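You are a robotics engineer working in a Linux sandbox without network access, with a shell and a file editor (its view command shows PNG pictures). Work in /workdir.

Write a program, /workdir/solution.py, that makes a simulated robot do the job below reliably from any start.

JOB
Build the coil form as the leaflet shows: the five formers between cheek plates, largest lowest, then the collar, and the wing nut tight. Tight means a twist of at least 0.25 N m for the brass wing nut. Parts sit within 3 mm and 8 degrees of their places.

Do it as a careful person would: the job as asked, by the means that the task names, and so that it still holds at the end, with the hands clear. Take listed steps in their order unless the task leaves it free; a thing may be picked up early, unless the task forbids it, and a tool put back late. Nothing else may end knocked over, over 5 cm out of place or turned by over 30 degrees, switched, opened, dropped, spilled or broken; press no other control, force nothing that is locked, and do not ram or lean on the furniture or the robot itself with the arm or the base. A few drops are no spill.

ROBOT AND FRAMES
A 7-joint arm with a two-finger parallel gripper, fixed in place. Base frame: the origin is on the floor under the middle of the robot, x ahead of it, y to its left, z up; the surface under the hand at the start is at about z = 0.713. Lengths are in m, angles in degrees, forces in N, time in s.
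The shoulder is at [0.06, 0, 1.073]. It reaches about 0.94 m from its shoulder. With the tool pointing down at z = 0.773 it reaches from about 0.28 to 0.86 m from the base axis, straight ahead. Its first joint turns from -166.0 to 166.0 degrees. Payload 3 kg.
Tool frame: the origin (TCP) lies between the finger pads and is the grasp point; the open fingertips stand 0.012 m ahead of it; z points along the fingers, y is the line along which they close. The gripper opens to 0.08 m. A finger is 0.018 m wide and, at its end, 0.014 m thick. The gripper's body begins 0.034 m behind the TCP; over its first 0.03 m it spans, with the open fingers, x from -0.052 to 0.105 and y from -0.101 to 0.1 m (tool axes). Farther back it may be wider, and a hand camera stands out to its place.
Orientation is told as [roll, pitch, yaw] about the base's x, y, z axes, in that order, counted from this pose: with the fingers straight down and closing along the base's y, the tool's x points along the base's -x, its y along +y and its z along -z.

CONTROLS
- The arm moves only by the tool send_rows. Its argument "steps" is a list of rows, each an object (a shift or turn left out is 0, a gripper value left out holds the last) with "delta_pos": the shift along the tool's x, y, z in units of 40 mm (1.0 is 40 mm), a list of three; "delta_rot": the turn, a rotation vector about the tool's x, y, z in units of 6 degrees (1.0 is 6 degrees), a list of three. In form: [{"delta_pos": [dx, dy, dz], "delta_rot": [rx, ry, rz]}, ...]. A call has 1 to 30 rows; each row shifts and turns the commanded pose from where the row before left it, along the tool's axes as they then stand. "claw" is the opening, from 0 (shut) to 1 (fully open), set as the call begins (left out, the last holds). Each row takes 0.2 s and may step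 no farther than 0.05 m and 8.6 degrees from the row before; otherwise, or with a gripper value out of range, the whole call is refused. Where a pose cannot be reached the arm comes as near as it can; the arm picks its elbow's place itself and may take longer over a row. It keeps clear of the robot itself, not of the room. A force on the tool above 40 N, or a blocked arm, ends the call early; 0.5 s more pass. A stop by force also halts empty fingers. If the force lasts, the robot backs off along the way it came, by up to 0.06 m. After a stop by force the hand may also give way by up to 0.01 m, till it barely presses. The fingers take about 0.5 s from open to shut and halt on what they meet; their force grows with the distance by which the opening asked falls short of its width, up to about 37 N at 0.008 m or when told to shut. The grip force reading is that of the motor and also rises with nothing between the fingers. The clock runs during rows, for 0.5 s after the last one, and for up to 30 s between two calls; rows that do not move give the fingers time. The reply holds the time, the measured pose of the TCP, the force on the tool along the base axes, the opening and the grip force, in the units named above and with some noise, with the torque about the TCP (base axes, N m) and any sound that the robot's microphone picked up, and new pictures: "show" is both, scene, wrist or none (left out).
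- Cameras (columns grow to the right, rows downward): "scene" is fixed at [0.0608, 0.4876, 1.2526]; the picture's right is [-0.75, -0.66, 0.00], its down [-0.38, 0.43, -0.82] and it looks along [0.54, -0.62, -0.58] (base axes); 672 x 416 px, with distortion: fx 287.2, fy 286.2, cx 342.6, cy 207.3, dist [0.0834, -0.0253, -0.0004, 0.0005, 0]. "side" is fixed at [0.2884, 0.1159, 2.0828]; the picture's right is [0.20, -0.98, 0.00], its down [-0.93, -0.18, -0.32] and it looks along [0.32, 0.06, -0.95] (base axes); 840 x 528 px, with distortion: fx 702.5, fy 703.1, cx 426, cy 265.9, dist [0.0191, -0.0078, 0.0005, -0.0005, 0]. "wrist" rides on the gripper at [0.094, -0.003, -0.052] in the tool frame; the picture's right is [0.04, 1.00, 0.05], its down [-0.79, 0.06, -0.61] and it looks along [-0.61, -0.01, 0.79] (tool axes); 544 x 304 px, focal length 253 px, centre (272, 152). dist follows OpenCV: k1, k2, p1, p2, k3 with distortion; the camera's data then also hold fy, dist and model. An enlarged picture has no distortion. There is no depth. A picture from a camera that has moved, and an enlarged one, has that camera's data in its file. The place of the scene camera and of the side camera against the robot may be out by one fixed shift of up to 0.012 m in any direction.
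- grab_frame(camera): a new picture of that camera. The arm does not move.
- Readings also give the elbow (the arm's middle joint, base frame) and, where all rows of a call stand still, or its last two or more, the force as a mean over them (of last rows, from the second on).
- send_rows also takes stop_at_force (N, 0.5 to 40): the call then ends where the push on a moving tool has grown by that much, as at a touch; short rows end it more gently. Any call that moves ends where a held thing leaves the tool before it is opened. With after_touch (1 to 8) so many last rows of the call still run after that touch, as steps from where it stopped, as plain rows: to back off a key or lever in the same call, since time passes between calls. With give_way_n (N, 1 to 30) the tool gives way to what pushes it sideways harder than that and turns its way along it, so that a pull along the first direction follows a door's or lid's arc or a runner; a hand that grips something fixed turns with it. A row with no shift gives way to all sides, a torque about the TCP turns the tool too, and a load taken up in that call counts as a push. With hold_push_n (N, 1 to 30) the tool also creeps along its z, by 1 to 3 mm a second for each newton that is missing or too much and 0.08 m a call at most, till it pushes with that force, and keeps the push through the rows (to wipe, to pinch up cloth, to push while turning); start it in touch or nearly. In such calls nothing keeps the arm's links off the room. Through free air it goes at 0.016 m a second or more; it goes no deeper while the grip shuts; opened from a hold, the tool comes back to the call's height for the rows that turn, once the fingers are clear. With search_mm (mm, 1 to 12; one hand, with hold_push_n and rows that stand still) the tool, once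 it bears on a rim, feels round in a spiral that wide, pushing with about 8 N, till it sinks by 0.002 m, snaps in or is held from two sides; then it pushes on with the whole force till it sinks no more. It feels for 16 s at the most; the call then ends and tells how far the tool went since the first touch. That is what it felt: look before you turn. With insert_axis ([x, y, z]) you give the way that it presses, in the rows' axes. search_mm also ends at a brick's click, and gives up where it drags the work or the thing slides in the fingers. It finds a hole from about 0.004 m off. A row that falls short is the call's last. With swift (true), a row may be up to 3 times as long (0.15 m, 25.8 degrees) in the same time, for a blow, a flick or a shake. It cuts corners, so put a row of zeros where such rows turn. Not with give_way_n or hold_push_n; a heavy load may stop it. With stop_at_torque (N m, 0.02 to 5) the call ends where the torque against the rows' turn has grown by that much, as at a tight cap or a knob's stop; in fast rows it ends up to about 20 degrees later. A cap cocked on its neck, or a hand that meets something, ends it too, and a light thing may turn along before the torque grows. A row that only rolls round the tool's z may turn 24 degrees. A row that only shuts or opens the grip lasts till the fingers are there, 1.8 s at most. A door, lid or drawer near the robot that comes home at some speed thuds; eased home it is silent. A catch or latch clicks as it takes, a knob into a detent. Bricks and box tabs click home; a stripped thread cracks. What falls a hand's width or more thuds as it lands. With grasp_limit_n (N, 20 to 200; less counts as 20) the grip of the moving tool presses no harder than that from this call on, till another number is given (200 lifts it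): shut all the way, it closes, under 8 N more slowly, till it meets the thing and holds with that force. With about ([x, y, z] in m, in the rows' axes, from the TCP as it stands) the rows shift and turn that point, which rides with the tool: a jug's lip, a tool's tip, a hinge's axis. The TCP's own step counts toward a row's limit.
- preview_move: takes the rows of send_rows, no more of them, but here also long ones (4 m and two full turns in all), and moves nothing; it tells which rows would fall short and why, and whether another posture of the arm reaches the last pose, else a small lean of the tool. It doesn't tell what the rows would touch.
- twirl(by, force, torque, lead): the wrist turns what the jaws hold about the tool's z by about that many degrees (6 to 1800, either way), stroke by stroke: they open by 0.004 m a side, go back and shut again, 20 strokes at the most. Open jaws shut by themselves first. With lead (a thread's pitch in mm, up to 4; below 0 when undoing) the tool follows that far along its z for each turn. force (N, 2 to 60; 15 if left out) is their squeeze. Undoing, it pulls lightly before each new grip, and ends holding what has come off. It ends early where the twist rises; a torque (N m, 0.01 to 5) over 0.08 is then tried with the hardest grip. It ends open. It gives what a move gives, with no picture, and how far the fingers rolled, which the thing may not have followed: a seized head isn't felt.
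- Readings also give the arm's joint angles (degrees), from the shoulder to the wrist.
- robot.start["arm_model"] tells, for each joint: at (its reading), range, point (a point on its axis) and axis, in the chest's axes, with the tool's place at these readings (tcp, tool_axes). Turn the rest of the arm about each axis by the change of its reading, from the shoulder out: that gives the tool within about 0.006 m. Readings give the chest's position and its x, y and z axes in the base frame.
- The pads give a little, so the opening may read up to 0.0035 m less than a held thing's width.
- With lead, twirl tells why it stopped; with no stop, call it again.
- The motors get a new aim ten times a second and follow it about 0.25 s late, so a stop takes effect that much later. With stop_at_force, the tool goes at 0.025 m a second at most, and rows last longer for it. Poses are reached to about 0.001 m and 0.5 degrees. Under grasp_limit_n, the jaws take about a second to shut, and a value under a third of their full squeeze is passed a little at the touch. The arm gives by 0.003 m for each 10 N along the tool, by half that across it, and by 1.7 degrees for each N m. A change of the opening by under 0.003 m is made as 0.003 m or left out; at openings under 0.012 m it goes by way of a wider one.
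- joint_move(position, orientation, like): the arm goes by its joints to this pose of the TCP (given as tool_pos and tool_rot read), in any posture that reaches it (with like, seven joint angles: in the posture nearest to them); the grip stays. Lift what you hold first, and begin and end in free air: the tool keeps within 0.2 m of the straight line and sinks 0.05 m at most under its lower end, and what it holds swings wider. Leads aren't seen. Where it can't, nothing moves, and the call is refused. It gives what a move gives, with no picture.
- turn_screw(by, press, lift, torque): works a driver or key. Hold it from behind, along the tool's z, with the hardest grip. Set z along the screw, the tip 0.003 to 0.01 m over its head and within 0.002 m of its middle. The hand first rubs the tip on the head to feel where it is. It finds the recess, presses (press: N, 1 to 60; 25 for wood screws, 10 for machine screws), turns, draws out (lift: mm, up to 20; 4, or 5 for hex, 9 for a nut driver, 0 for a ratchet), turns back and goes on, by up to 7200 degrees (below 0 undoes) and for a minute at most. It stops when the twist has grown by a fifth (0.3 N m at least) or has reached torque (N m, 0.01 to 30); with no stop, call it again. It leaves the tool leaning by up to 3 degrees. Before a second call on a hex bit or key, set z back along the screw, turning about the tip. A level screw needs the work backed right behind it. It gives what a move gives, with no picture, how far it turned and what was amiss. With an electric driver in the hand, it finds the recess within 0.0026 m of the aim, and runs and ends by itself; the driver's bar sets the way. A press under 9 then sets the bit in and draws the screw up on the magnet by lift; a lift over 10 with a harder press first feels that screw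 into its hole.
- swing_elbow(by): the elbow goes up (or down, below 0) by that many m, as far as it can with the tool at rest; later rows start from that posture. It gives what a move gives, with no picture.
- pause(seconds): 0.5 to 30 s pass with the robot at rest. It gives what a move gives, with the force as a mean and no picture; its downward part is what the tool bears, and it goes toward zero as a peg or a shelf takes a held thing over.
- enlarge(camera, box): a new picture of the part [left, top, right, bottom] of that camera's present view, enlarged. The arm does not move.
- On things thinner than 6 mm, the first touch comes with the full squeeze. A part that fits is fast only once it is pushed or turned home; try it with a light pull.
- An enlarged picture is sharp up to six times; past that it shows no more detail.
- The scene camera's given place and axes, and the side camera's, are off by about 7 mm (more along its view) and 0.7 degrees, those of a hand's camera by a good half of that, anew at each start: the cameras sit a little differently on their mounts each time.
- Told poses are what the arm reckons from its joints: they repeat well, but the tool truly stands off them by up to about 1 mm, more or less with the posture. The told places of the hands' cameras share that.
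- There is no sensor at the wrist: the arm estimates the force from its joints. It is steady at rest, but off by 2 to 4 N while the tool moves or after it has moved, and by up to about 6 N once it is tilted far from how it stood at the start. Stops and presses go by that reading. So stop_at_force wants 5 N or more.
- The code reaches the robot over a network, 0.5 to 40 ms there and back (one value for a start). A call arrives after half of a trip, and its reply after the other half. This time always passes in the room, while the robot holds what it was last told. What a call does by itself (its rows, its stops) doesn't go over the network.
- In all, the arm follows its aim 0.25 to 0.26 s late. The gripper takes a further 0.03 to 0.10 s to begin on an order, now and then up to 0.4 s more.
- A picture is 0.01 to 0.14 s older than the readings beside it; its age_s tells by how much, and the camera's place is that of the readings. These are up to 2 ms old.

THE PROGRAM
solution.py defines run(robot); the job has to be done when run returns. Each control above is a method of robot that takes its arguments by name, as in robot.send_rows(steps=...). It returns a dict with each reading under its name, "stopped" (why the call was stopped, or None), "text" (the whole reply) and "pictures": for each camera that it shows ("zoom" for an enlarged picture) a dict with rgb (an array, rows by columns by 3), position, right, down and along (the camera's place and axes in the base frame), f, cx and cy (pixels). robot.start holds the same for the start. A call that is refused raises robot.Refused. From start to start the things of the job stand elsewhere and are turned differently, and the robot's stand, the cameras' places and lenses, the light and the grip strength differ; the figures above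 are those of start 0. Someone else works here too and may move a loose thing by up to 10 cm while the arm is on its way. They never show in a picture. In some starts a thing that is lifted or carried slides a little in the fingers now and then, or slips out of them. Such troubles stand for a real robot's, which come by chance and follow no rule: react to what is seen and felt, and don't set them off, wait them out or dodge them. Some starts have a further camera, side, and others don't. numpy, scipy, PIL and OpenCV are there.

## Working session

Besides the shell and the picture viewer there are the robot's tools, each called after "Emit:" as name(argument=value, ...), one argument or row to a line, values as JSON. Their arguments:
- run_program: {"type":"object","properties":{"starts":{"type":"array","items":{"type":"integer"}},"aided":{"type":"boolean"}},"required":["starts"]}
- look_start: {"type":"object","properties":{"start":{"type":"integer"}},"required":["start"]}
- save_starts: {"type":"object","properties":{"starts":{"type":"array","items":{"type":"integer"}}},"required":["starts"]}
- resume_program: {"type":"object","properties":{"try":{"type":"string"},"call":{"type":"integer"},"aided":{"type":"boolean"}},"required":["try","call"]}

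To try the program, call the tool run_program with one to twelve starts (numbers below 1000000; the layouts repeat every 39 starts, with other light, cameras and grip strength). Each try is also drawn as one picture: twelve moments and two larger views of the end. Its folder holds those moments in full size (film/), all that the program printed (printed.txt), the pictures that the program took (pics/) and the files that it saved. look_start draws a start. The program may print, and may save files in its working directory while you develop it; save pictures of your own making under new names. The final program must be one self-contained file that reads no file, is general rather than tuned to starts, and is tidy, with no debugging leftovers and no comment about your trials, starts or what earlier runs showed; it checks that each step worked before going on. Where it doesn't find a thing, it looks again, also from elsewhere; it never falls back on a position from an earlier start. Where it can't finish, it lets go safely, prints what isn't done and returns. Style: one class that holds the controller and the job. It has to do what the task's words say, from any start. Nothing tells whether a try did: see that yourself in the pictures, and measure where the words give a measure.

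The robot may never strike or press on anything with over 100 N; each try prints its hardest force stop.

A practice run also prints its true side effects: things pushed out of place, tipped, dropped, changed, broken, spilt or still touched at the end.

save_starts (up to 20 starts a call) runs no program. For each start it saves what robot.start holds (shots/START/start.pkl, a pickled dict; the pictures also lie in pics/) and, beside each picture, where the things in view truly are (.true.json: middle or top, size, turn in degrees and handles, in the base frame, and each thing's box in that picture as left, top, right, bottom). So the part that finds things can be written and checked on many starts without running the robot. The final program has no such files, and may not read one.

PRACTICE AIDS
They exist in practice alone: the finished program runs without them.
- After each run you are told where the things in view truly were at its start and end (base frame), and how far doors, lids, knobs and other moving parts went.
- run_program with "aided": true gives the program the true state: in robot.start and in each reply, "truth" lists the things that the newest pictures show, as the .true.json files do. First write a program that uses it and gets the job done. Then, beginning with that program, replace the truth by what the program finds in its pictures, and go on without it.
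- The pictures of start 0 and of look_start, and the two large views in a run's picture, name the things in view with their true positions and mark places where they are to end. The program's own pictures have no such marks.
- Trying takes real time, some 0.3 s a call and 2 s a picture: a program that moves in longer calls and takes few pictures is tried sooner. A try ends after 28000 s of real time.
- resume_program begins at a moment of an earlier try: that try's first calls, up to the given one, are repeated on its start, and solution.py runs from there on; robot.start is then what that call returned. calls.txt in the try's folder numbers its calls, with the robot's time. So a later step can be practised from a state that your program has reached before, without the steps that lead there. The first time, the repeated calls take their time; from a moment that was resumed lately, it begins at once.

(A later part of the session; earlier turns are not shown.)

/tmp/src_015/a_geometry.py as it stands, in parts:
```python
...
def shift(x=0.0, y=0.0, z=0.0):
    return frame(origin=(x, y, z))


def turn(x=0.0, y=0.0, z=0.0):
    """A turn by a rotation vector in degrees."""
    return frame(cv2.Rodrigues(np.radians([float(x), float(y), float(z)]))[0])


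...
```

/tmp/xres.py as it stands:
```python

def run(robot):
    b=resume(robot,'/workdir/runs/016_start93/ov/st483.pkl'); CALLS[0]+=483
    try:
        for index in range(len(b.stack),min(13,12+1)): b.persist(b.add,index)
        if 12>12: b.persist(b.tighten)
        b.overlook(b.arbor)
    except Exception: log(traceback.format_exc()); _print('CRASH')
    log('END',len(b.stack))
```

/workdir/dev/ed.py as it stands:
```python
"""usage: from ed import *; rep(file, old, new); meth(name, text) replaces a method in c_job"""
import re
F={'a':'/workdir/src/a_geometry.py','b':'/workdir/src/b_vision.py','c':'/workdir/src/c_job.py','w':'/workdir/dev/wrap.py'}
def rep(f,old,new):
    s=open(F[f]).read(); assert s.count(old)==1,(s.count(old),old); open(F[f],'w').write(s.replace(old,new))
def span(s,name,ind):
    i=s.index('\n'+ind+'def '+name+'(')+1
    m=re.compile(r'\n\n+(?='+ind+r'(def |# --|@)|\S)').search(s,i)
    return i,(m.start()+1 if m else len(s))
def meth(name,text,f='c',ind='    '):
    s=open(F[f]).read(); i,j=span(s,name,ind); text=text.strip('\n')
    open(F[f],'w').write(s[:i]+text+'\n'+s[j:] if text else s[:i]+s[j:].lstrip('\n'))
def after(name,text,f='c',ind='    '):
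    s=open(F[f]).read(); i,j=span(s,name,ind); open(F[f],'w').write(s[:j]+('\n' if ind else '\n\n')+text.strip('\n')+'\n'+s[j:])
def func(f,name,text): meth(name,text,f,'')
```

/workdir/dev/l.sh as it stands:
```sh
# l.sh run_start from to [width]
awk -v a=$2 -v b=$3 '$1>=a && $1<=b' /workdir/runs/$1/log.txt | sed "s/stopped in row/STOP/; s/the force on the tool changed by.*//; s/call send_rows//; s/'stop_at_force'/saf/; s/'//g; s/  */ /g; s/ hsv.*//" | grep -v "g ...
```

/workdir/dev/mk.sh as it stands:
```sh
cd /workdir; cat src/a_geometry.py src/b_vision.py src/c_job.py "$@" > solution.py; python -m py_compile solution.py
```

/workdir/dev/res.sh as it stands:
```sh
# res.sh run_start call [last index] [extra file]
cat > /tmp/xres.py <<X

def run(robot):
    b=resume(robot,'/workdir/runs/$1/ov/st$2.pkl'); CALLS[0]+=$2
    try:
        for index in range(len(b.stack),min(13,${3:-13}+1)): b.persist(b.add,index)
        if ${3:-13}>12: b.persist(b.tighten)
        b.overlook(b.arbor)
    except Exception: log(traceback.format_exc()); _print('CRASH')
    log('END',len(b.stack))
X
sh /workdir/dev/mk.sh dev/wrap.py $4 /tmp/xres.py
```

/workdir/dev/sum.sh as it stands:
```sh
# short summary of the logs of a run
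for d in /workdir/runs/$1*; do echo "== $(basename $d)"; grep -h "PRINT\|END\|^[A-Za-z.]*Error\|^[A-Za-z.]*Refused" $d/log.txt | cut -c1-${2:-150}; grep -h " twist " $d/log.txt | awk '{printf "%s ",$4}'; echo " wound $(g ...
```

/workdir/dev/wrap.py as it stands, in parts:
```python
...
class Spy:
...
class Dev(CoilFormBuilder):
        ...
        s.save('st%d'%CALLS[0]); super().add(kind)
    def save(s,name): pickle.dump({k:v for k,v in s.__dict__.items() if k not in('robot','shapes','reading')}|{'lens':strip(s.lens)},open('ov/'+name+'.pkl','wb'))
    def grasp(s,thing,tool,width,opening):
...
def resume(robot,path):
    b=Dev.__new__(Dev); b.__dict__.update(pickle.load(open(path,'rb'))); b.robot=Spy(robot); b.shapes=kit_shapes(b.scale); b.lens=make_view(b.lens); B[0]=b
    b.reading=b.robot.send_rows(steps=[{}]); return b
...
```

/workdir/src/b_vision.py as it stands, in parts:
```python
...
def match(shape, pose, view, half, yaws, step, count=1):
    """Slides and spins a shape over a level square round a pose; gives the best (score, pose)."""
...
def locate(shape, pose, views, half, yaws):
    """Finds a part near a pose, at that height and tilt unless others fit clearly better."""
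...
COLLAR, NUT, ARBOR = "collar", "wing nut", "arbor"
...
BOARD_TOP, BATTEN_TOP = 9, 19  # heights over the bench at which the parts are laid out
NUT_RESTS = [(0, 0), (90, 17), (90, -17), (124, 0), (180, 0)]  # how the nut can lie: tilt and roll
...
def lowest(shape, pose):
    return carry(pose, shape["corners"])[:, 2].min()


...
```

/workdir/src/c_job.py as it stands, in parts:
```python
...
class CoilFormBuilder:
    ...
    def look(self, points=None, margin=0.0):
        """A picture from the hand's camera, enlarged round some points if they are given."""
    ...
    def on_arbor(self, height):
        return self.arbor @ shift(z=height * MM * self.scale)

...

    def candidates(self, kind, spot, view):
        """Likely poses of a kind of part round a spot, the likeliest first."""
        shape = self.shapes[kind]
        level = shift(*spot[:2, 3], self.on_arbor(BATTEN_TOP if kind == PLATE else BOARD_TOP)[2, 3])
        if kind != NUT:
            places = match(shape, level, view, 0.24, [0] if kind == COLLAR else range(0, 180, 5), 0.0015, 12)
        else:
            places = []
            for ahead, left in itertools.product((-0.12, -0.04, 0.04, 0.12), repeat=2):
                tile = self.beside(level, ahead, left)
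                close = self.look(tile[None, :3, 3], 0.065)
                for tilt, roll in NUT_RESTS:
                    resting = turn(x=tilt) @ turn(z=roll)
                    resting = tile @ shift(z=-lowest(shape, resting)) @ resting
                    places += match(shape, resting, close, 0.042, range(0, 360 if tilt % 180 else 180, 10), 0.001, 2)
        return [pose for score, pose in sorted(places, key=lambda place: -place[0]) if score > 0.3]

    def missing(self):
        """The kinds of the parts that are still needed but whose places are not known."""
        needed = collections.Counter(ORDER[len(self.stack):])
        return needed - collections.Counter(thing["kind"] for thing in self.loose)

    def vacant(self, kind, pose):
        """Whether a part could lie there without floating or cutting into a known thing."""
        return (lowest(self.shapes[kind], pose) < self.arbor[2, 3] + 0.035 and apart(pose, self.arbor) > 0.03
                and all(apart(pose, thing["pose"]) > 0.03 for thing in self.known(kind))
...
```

```bash
cd /workdir && sh dev/sum.sh 019; sh dev/l.sh 019_start93 483 900 190 | grep -v "survey wing 0\.[0-3]" | head -80; grep TRUTH runs/019_start93/log.txt | grep -o "('brass[^)]*)" | uniq
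```

```text
== 019_start93
RuntimeError: the wing nut was not found
AttributeError: 'Dev' object has no attribute 'troubles'
830 835 END 12
 wound 0
484 580 ADD 12 wing nut real 1 cpu 0
487 585 fit 1 confirm wing 0.21 d [10.3 -8.8 -0. ] [ 0. -0. -12.5] 
503 585 nutc 17 7.0s [[598.2 194.9 723.9] y130.0 t124.0, [577. 178.5 719.1] y40.0 t90.0, [603.2 180.9 723.9] y90.0 t124.0, [572. 165.5 719.1] y50.0 t90.0]
504 585 fit 2 survey wing 0.44 d [-0.2 -0.7 0.5] [-9.3 5.6 -3.2] 
507 585 fit 5 survey wing 0.45 d [-3.8 0.1 4.6] [10.6 -5.8 0.1] 
507 585 survey [585.9 191.8] missing {wing nut: 1}
525 594 nutc 17 7.3s [[598.2 194.9 723.9] y130.0 t124.0, [575. 180.5 719.1] y30.0 t90.0, [572. 165.5 719.1] y50.0 t90.0, [603.2 181.9 723.9] y90.0 t124.0]
529 594 survey [585.9 191.8] missing {wing nut: 1}
547 604 nutc 26 6.9s [[589.6 187.3 731.3] y-50.0 t180.0, [576.7 178.1 719.1] y-140.0 t90.0, [589.6 187.3 710.6] y130.0 t0.0, [599.6 194.3 723.9] y130.0 t124.0]
548 604 fit 10 survey wing 0.85 d [-0.7 0.2 -0. ] [ 0. -0. 0.2] share 1.00
548 604 survey [661.6 140.5] missing {}
550 613 survey [588.9 187.5] missing {}
551 613 fit 11 confirm wing 0.82 d [ 0.5 -0. -0. ] [-0. -0. -0.1] share 1.00
553 615 fit 12 confirm wing 0.78 d [-0.4 -0.4 -0. ] [-0. -0. -0.] share 1.00
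553 615 grasp wing nut [589. 187.1 731.3] y-49.9 t180.0 tool [-0. 3.4 7.9] y-90.0 t50.0 open 13.0 fall 0 [673.9 12.2 95.2 -11. ]
555 623 {saf: 12} [592.2 190.2 769.5] F [-0.7, -1.2, 1.6] Tz -0.12 w 0.0539 q7 -15.4 
556 623 fit 13 confirm wing 0.85 d [ 0.2 0.5 -0. ] [ 0. -0. 0.2] share 1.00
558 626 {saf: 7.0} [592.7 190.9 726.4] F [-2.4, -1.0, 2.0] Tz -0.08 w 0.0539 q7 -14.9 STOP 5: 
560 628 {claw: 0.0} [592.8 190.9 726.4] F [-2.3, -1.0, 1.3] Tz -0.09 w 0.0403 q7 -14.9 
561 630 {saf: 12} [592.5 190.9 751.8] F [-2.2, -0.6, -1.3] Tz 0.11 w 0.0403 q7 -15.1 
563 641 {saf: 10} [636.2 271.1 744.1] F [-0.1, 0.4, 0.6] Tz 0.15 w 0.0403 q7 -72.9 
564 643 {saf: 6} [636.8 271.3 725.5] F [-0.7, -0.2, 1.8] Tz 0.03 w 0.0403 q7 -72.9 STOP 6: 
584 649 nutc 28 7.3s [[622.7 258.3 719.1] y60.0 t90.0, [631. 249.6 719.1] y80.0 t90.0, [655.7 272.9 723.9] y70.0 t124.0, [624.7 258.3 719.1] y-110.0 t90.0]
585 649 fit 14 survey wing 0.44 d [-4.3 7.1 0. ] [ -0. 0. -16.3] 
586 649 fit 15 survey wing 0.47 d [ 3. 10.7 -0. ] [ 0. -0. 4.2] 
588 649 survey [635.7 263.6] missing {wing nut: 1}
606 659 nutc 30 7.1s [[637.3 265.4 723.9] y-0.0 t124.0, [637.4 265.2 723.9] y-0.0 t124.0, [653.3 283.4 723.9] y120.0 t124.0, [632.3 252.4 719.1] y80.0 t90.0]
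607 659 fit 18 survey wing 0.82 d [-0.2 -0. 0. ] [-0. -0. -0.9] share 1.00
607 659 survey [661.6 140.5] missing {}
610 668 fit 19 confirm wing 0.82 d [-0.5 -0.6 0. ] [-0. -0. -0.3] share 1.00
610 668 survey [637.1 265.4] missing {}
611 668 fit 20 confirm wing 0.82 d [ 0.1 -0.1 -0. ] [-0. -0. 0.1] share 1.00
613 670 fit 21 confirm wing 0.78 d [ 0.6 -0.6 -0. ] [ 0. -0. 0.8] share 1.00
613 670 grasp wing nut [637.3 264.1 723.9] y-0.4 t124.0 tool [-0. 8. 12.7] y-90.0 t106.0 open 13.0 fall 0 [676.5 38.1 83.4 -35. ]
615 680 {saf: 12} [637.4 279.4 769.5] F [0.7, -0.5, -0.7] Tz 0.11 w 0.0539 q7 -37.2 
616 680 fit 22 confirm wing 0.76 d [-0.5 1. -0. ] [-0. -0. -0.3] share 1.00
618 682 {saf: 7.0} [637.9 280.7 726.3] F [0.1, 0.8, 4.7] Tz 0.09 w 0.0539 q7 -36.2 
619 684 {claw: 0.0} [637.7 280.8 726.3] F [-0.5, 0.4, 5.3] Tz 0.07 w 0.0403 q7 -36.2 
620 686 {saf: 12} [637.3 280.3 749.3] F [0.2, 0.4, -1.2] Tz -0.04 w 0.0403 q7 -36.6 
622 697 {saf: 10} [631.6 276.1 751.7] F [-0.7, 0.7, 0.1] Tz 0.17 w 0.0403 q7 17.9 
623 699 {saf: 6} [631.9 275.9 730.5] F [-1.1, 0.1, 1.6] Tz 0.04 w 0.0403 q7 17.7 STOP 6: 
643 704 nutc 34 6.8s [[625. 288.2 719.1] y130.0 t90.0, [627.5 253.2 719.1] y-110.0 t90.0, [633.3 286.4 731.3] y-180.0 t180.0, [488.2 293.5 719.1] y-140.0 t90.0]
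644 704 fit 23 survey wing 0.40 d [ 0.8 -0.1 -0. ] [0. 0. 0.2] 
647 704 survey [621.8 275.7] missing {wing nut: 1}
665 713 nutc 24 7.1s [[620.4 273.2 719.1] y180.0 t90.0, [617.4 266.2 719.1] y0.0 t90.0, [618.4 263.2 719.1] y-160.0 t90.0, [633.3 283.4 731.3] y-160.0 t180.0]
666 713 fit 27 survey wing 0.82 d [ 0.8 0.5 -0. ] [-0. 0. -0.2] share 1.00
666 713 survey [661.6 140.5] missing {}
668 722 survey [621.2 273.8] missing {}
669 722 fit 28 confirm wing 0.82 d [ 0.2 -0.4 -0. ] [-0. 0. -0.6] share 1.00
671 724 fit 29 confirm wing 0.82 d [ 0.5 -0.2 -0. ] [ 0. 0. -0.1] share 1.00
671 724 grasp wing nut [621.8 273.2 719.1] y179.1 t90.0 tool [ 1. 3.2 13.5] y73.0 t102.0 open 13.0 fall 0 [ 603.8 6.2 46.8 -159. ]
673 736 {saf: 12} [634.5 273. 767.5] F [-1.1, 1.0, 2.4] Tz 0.03 w 0.0539 q7 -147.9 
674 736 fit 30 confirm wing 0.80 d [-0.9 -0.1 1.7] [ 0. -0. 1.3] share 1.00
680 742 {saf: 7.0} [635.4 273.3 725.4] F [-1.0, 1.1, 2.7] Tz 0.09 w 0.0539 q7 -148.9 STOP 5: 
682 744 {claw: 0.0} [634.6 273.3 725.5] F [-0.2, 0.8, 0.3] Tz 0.21 w 0.0388 q7 -148.9 
683 746 {saf: 12} [634.2 273. 750.9] F [-1.4, 0.4, -0.7] Tz 0.12 w 0.0388 q7 -148.9 
686 762 {saf: 10} [638.7 270.9 748.8] F [-3.9, -0.1, 1.1] Tz -0.17 w 0.0388 q7 38.6 
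687 764 {saf: 6} [639.3 271. 730.2] F [-4.4, -0.5, 1.5] Tz -0.19 w 0.0388 q7 37.9 STOP 6: 
707 771 nutc 21 6.6s [[589.3 142.7 719.1] y30.0 t90.0, [487.5 295.3 719.1] y-140.0 t90.0, [484.7 300.8 719.1] y-160.0 t90.0, [699.3 452.1 731.3] y-180.0 t180.0]
711 771 survey [639.2 269.6] missing {wing nut: 1}
729 780 nutc 29 6.6s [[637.4 264.2 731.3] y-130.0 t180.0, [638.3 263.4 731.3] y-130.0 t180.0, [641.3 268.4 710.6] y50.0 t0.0, [793.2 259.6 731.3] y-120.0 t180.0]
730 780 fit 35 survey wing 0.64 d [ 0.5 -0.8 -0. ] [ 0. -0. -2.5] share 1.00
730 780 survey [661.6 140.5] missing {}
733 789 fit 36 confirm wing 0.56 d [-0.2 2.2 -0. ] [ 0. -0. -4.8] share 1.00
733 789 survey [637.8 263.4] missing {}
734 789 fit 37 confirm wing 0.55 d [-0.1 -0.1 -0. ] [-0. -0. 0.7] share 1.00
736 790 fit 38 confirm wing 0.42 d [ 3.5 1.6 -9. ] [-0. -1.8 -7.1] 
754 793 nutc 20 6.4s [[634.2 276.6 719.1] y140.0 t90.0, [486.4 298.4 719.1] y-160.0 t90.0, [489.8 293.7 719.1] y-130.0 t90.0, [723. 209.2 723.9] y50.0 t124.0]
758 793 survey [637.5 265.5] missing {wing nut: 1}
776 802 nutc 30 6.3s [[637.4 264.2 731.3] y-130.0 t180.0, [638.3 263.4 731.3] y-130.0 t180.0, [641.3 268.4 710.6] y50.0 t0.0, [793.2 259.6 731.3] y-120.0 t180.0]
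777 802 fit 43 survey wing 0.62 d [ 0.5 -1.1 -0. ] [ 0. -0. -2.4] share 1.00
777 802 survey [661.6 140.5] missing {}
780 810 fit 44 confirm wing 0.55 d [-0.2 2.4 -0. ] [ 0. -0. -4.7] share 1.00
780 810 survey [637.9 263.2] missing {}
781 810 fit 45 confirm wing 0.58 d [ 0. -0.1 -0. ] [-0. -0. 0.1] share 1.00
783 812 fit 46 confirm wing 0.47 d [ 3.1 1.3 -8.1] [-1. -1.5 -5.6] 
801 815 nutc 24 6.5s [[634.3 276.6 719.1] y140.0 t90.0, [490. 292.7 719.1] y-130.0 t90.0, [486.5 298.4 719.1] y-160.0 t90.0, [722.2 208.2 723.9] y50.0 t124.0]
805 815 survey [637.7 265.5] missing {wing nut: 1}
823 824 nutc 25 6.3s [[637.4 264.2 731.3] y-130.0 t180.0, [638.3 263.4 731.3] y-130.0 t180.0, [641.3 268.4 710.6] y50.0 t0.0, [793.2 259.6 731.3] y-120.0 t180.0]
824 824 fit 51 survey wing 0.62 d [ 0.8 -0.9 -0. ] [ 0. -0. -3.] share 1.00
```

```bash
cd /workdir/dev && python - <<'E'
from ed import *
meth('candidates','''
    def candidates(self, kind, spot, view):
        """Likely poses of a kind of part round a spot, the likeliest first."""
        shape = self.shapes[kind]
        level = shift(*spot[:2, 3], self.on_arbor(BATTEN_TOP if kind == PLATE else BOARD_TOP)[2, 3])
        if kind == NUT:
            places = self.scan_for_nut(level)
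        else:
            places = match(shape, level, view, 0.24, [0] if kind == COLLAR else range(0, 180, 5), 0.0015, 12)
        return [pose for score, pose in sorted(places, key=lambda place: -place[0]) if score > 0.3]

    def scan_for_nut(self, level):
        """Looks for the nut, however it lies, in enlarged pictures round a pose: (score, pose) pairs."""
        shape, places = self.shapes[NUT], []
        for x, y in itertools.product((-0.096, 0, 0.096), repeat=2):
            tile = shift(x, y) @ level
            close = self.look(tile[None, :3, 3], 0.07)
            for tilt, roll in NUT_RESTS:
                resting = turn(x=tilt) @ turn(z=roll)
                resting = tile @ shift(z=-lowest(shape, resting)) @ resting
                yaws = range(0, 360 if tilt % 180 else 180, 10)
                places += [(*place, close) for place in match(shape, resting, close, 0.049, yaws, 0.001, 2)]
        places.sort(key=lambda place: -place[0])
        return [locate(shape, pose, [close], 0.008, range(-9, 10, 3)) for _, pose, close in places[:8]]
''')
rep('w',"b.robot=Spy(robot);","b.robot=Spy(robot); b.troubles=RuntimeError,robot.Refused;")
rep('w',"if k not in('robot','shapes','reading')","if k not in('robot','shapes','reading','troubles')")
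E
cd /workdir; sh dev/res.sh 016_start93 483 12
```

```text
(no output)
```

Emit:
resume_program(
  try="016_start93",
  call=483,
  aided=true,
)

```text
start 93: the program ran to its end; ended at 776 s after 141 calls; force stops 0; side effects: none; picture: runs/020_start93/film.png
truly, at the start (base frame, m): former arbor middle [0.496, 0.498, 0.772], turned -161.0 degrees; brown cheek plate middle [0.199, 0.674, 0.723], turned 137.0 degrees; red coil former middle [0.611, 0.261, 0.718], turned 119.0 degrees; brown cheek plate middle [0.259, 0.607, 0.723], turned 163.0 degrees; yellow coil former middle [0.757, 0.276, 0.718], turned -99.0 degrees; brown cheek plate middle [0.318, 0.547, 0.723], turned 126.0 degrees; green coil former middle [0.664, 0.391, 0.718], turned 124.0 degrees; brown cheek plate middle [0.313, 0.775, 0.723], turned -66.0 degrees; blue coil former middle [0.636, 0.211, 0.718], turned 142.0 degrees; brown cheek plate middle [0.37, 0.712, 0.723], turned 133.0 degrees; white coil former middle [0.601, 0.336, 0.718], turned 174.0 degrees; brown cheek plate middle [0.424, 0.641, 0.723], turned 135.0 degrees; clamp collar middle [0.555, 0.286, 0.717], turned 174.0 degrees; brass wing nut middle [0.581, 0.201, 0.72], turned -140.0 degrees
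truly, at the end (base frame, m): former arbor middle [0.496, 0.498, 0.772], turned -161.0 degrees; brown cheek plate middle [0.497, 0.498, 0.785], turned -161.0 degrees; brown cheek plate middle [0.496, 0.498, 0.75], turned -162.0 degrees; brown cheek plate middle [0.497, 0.498, 0.733], turned -161.0 degrees; brown cheek plate middle [0.496, 0.498, 0.803], turned -161.0 degrees; brown cheek plate middle [0.497, 0.498, 0.768], turned 19.0 degrees; brown cheek plate middle [0.496, 0.498, 0.82], turned -161.0 degrees; clamp collar middle [0.497, 0.498, 0.828], turned 31.0 degrees; brass wing nut middle [0.496, 0.498, 0.847], turned 149.0 degrees; cheek board middle [0.314, 0.66, 0.712], turned -48.0 degrees; former board middle [0.66, 0.3, 0.707], turned -56.0 degrees; coil form leaflet middle [0.792, 0.669, 0.828], turned -49.0 degrees
```

```bash
cd /workdir && sh dev/sum.sh 020; sh dev/l.sh 020_start93 483 900 150 | grep "nutc\|survey\|grasp" | head -40
```

```text
== 020_start93
624 776 END 13
 wound 0
496 585 nutc 8 4.7s [[589.2 187.4 731.3] y-49.9 t180.0, [598.8 194.3 723.9] y127.2 t124.0, [576.4 179. 719.1] y33.9 t90.0, [585.2 159.7 724.5] y-63.2 
497 585 fit 10 survey wing 0.82 d [ 0. -0. -0.] [ 0. -0. -0.1] share 1.00
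497 585 survey [585.9 191.8] missing {}
499 591 survey [589.3 187.3] missing {}
502 593 grasp wing nut [589.3 187. 731.3] y-49.9 t180.0 tool [-0. 3.4 7.9] y-90.0 t50.0 open 13.0 fall 0 [674.1 12.2 95.2 -11. ]
526 627 nutc 8 4.9s [[636.3 265.4 723.9] y0.5 t124.0, [635.2 257.7 719.1] y98.4 t90.0, [639.8 259.4 719.1] y-78.3 t90.0, [638.3 269.4 719.1] y-61.1 t9
527 627 fit 22 survey wing 0.80 d [ 0.1 -0.1 -0. ] [ 0. 0. -0.2] share 1.00
527 627 survey [635.7 263.6] missing {}
529 633 survey [636.4 265.2] missing {}
532 635 grasp wing nut [636.4 264.8 723.9] y0.9 t124.0 tool [ 0. 8. 12.7] y-90.0 t106.0 open 13.0 fall 0 [673.5 38.8 82.4 -35. ]
556 669 nutc 8 4.8s [[621.3 273.5 719.1] y178.2 t90.0, [623.8 275.8 713. ] y153.4 t89.6, [627.7 290. 719.1] y118.1 t90.0, [630.4 291.1 719.1] y-52.6 t
557 669 fit 34 survey wing 0.83 d [ 0.1 0.3 -0. ] [-0. 0. 0.5] share 1.00
557 669 survey [621.8 275.7] missing {}
559 676 survey [621.3 273.8] missing {}
562 677 grasp wing nut [621.3 273.4 719.1] y178.5 t90.0 tool [ 1. 3.2 13.5] y73.0 t102.0 open 13.0 fall 0 [ 603.2 6.8 46.7 -159. ]
591 724 nutc 8 5.3s [[641.3 268.3 710.6] y47.2 t0.0, [637.5 266.8 731.3] y-139.2 t180.0, [633.5 276.4 719.1] y141.1 t90.0, [588.3 145. 719.1] y34.7 t9
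592 724 fit 46 survey wing 0.78 d [-0. -0. 0.] [0. 0. 0.1] share 1.00
592 724 survey [639.2 269.6] missing {}
595 731 survey [641.2 268.3] missing {}
598 733 grasp wing nut [640.4 268.1 712.1] y47.3 t0.0 tool [ 0. 0. 14.5] y-0.0 t180.0 open 12.0 fall 0 [568.5 0.5 29.8 -23. ]
```

```bash
cd /workdir && sh dev/mk.sh dev/wrap.py
```

```text
(no output)
```

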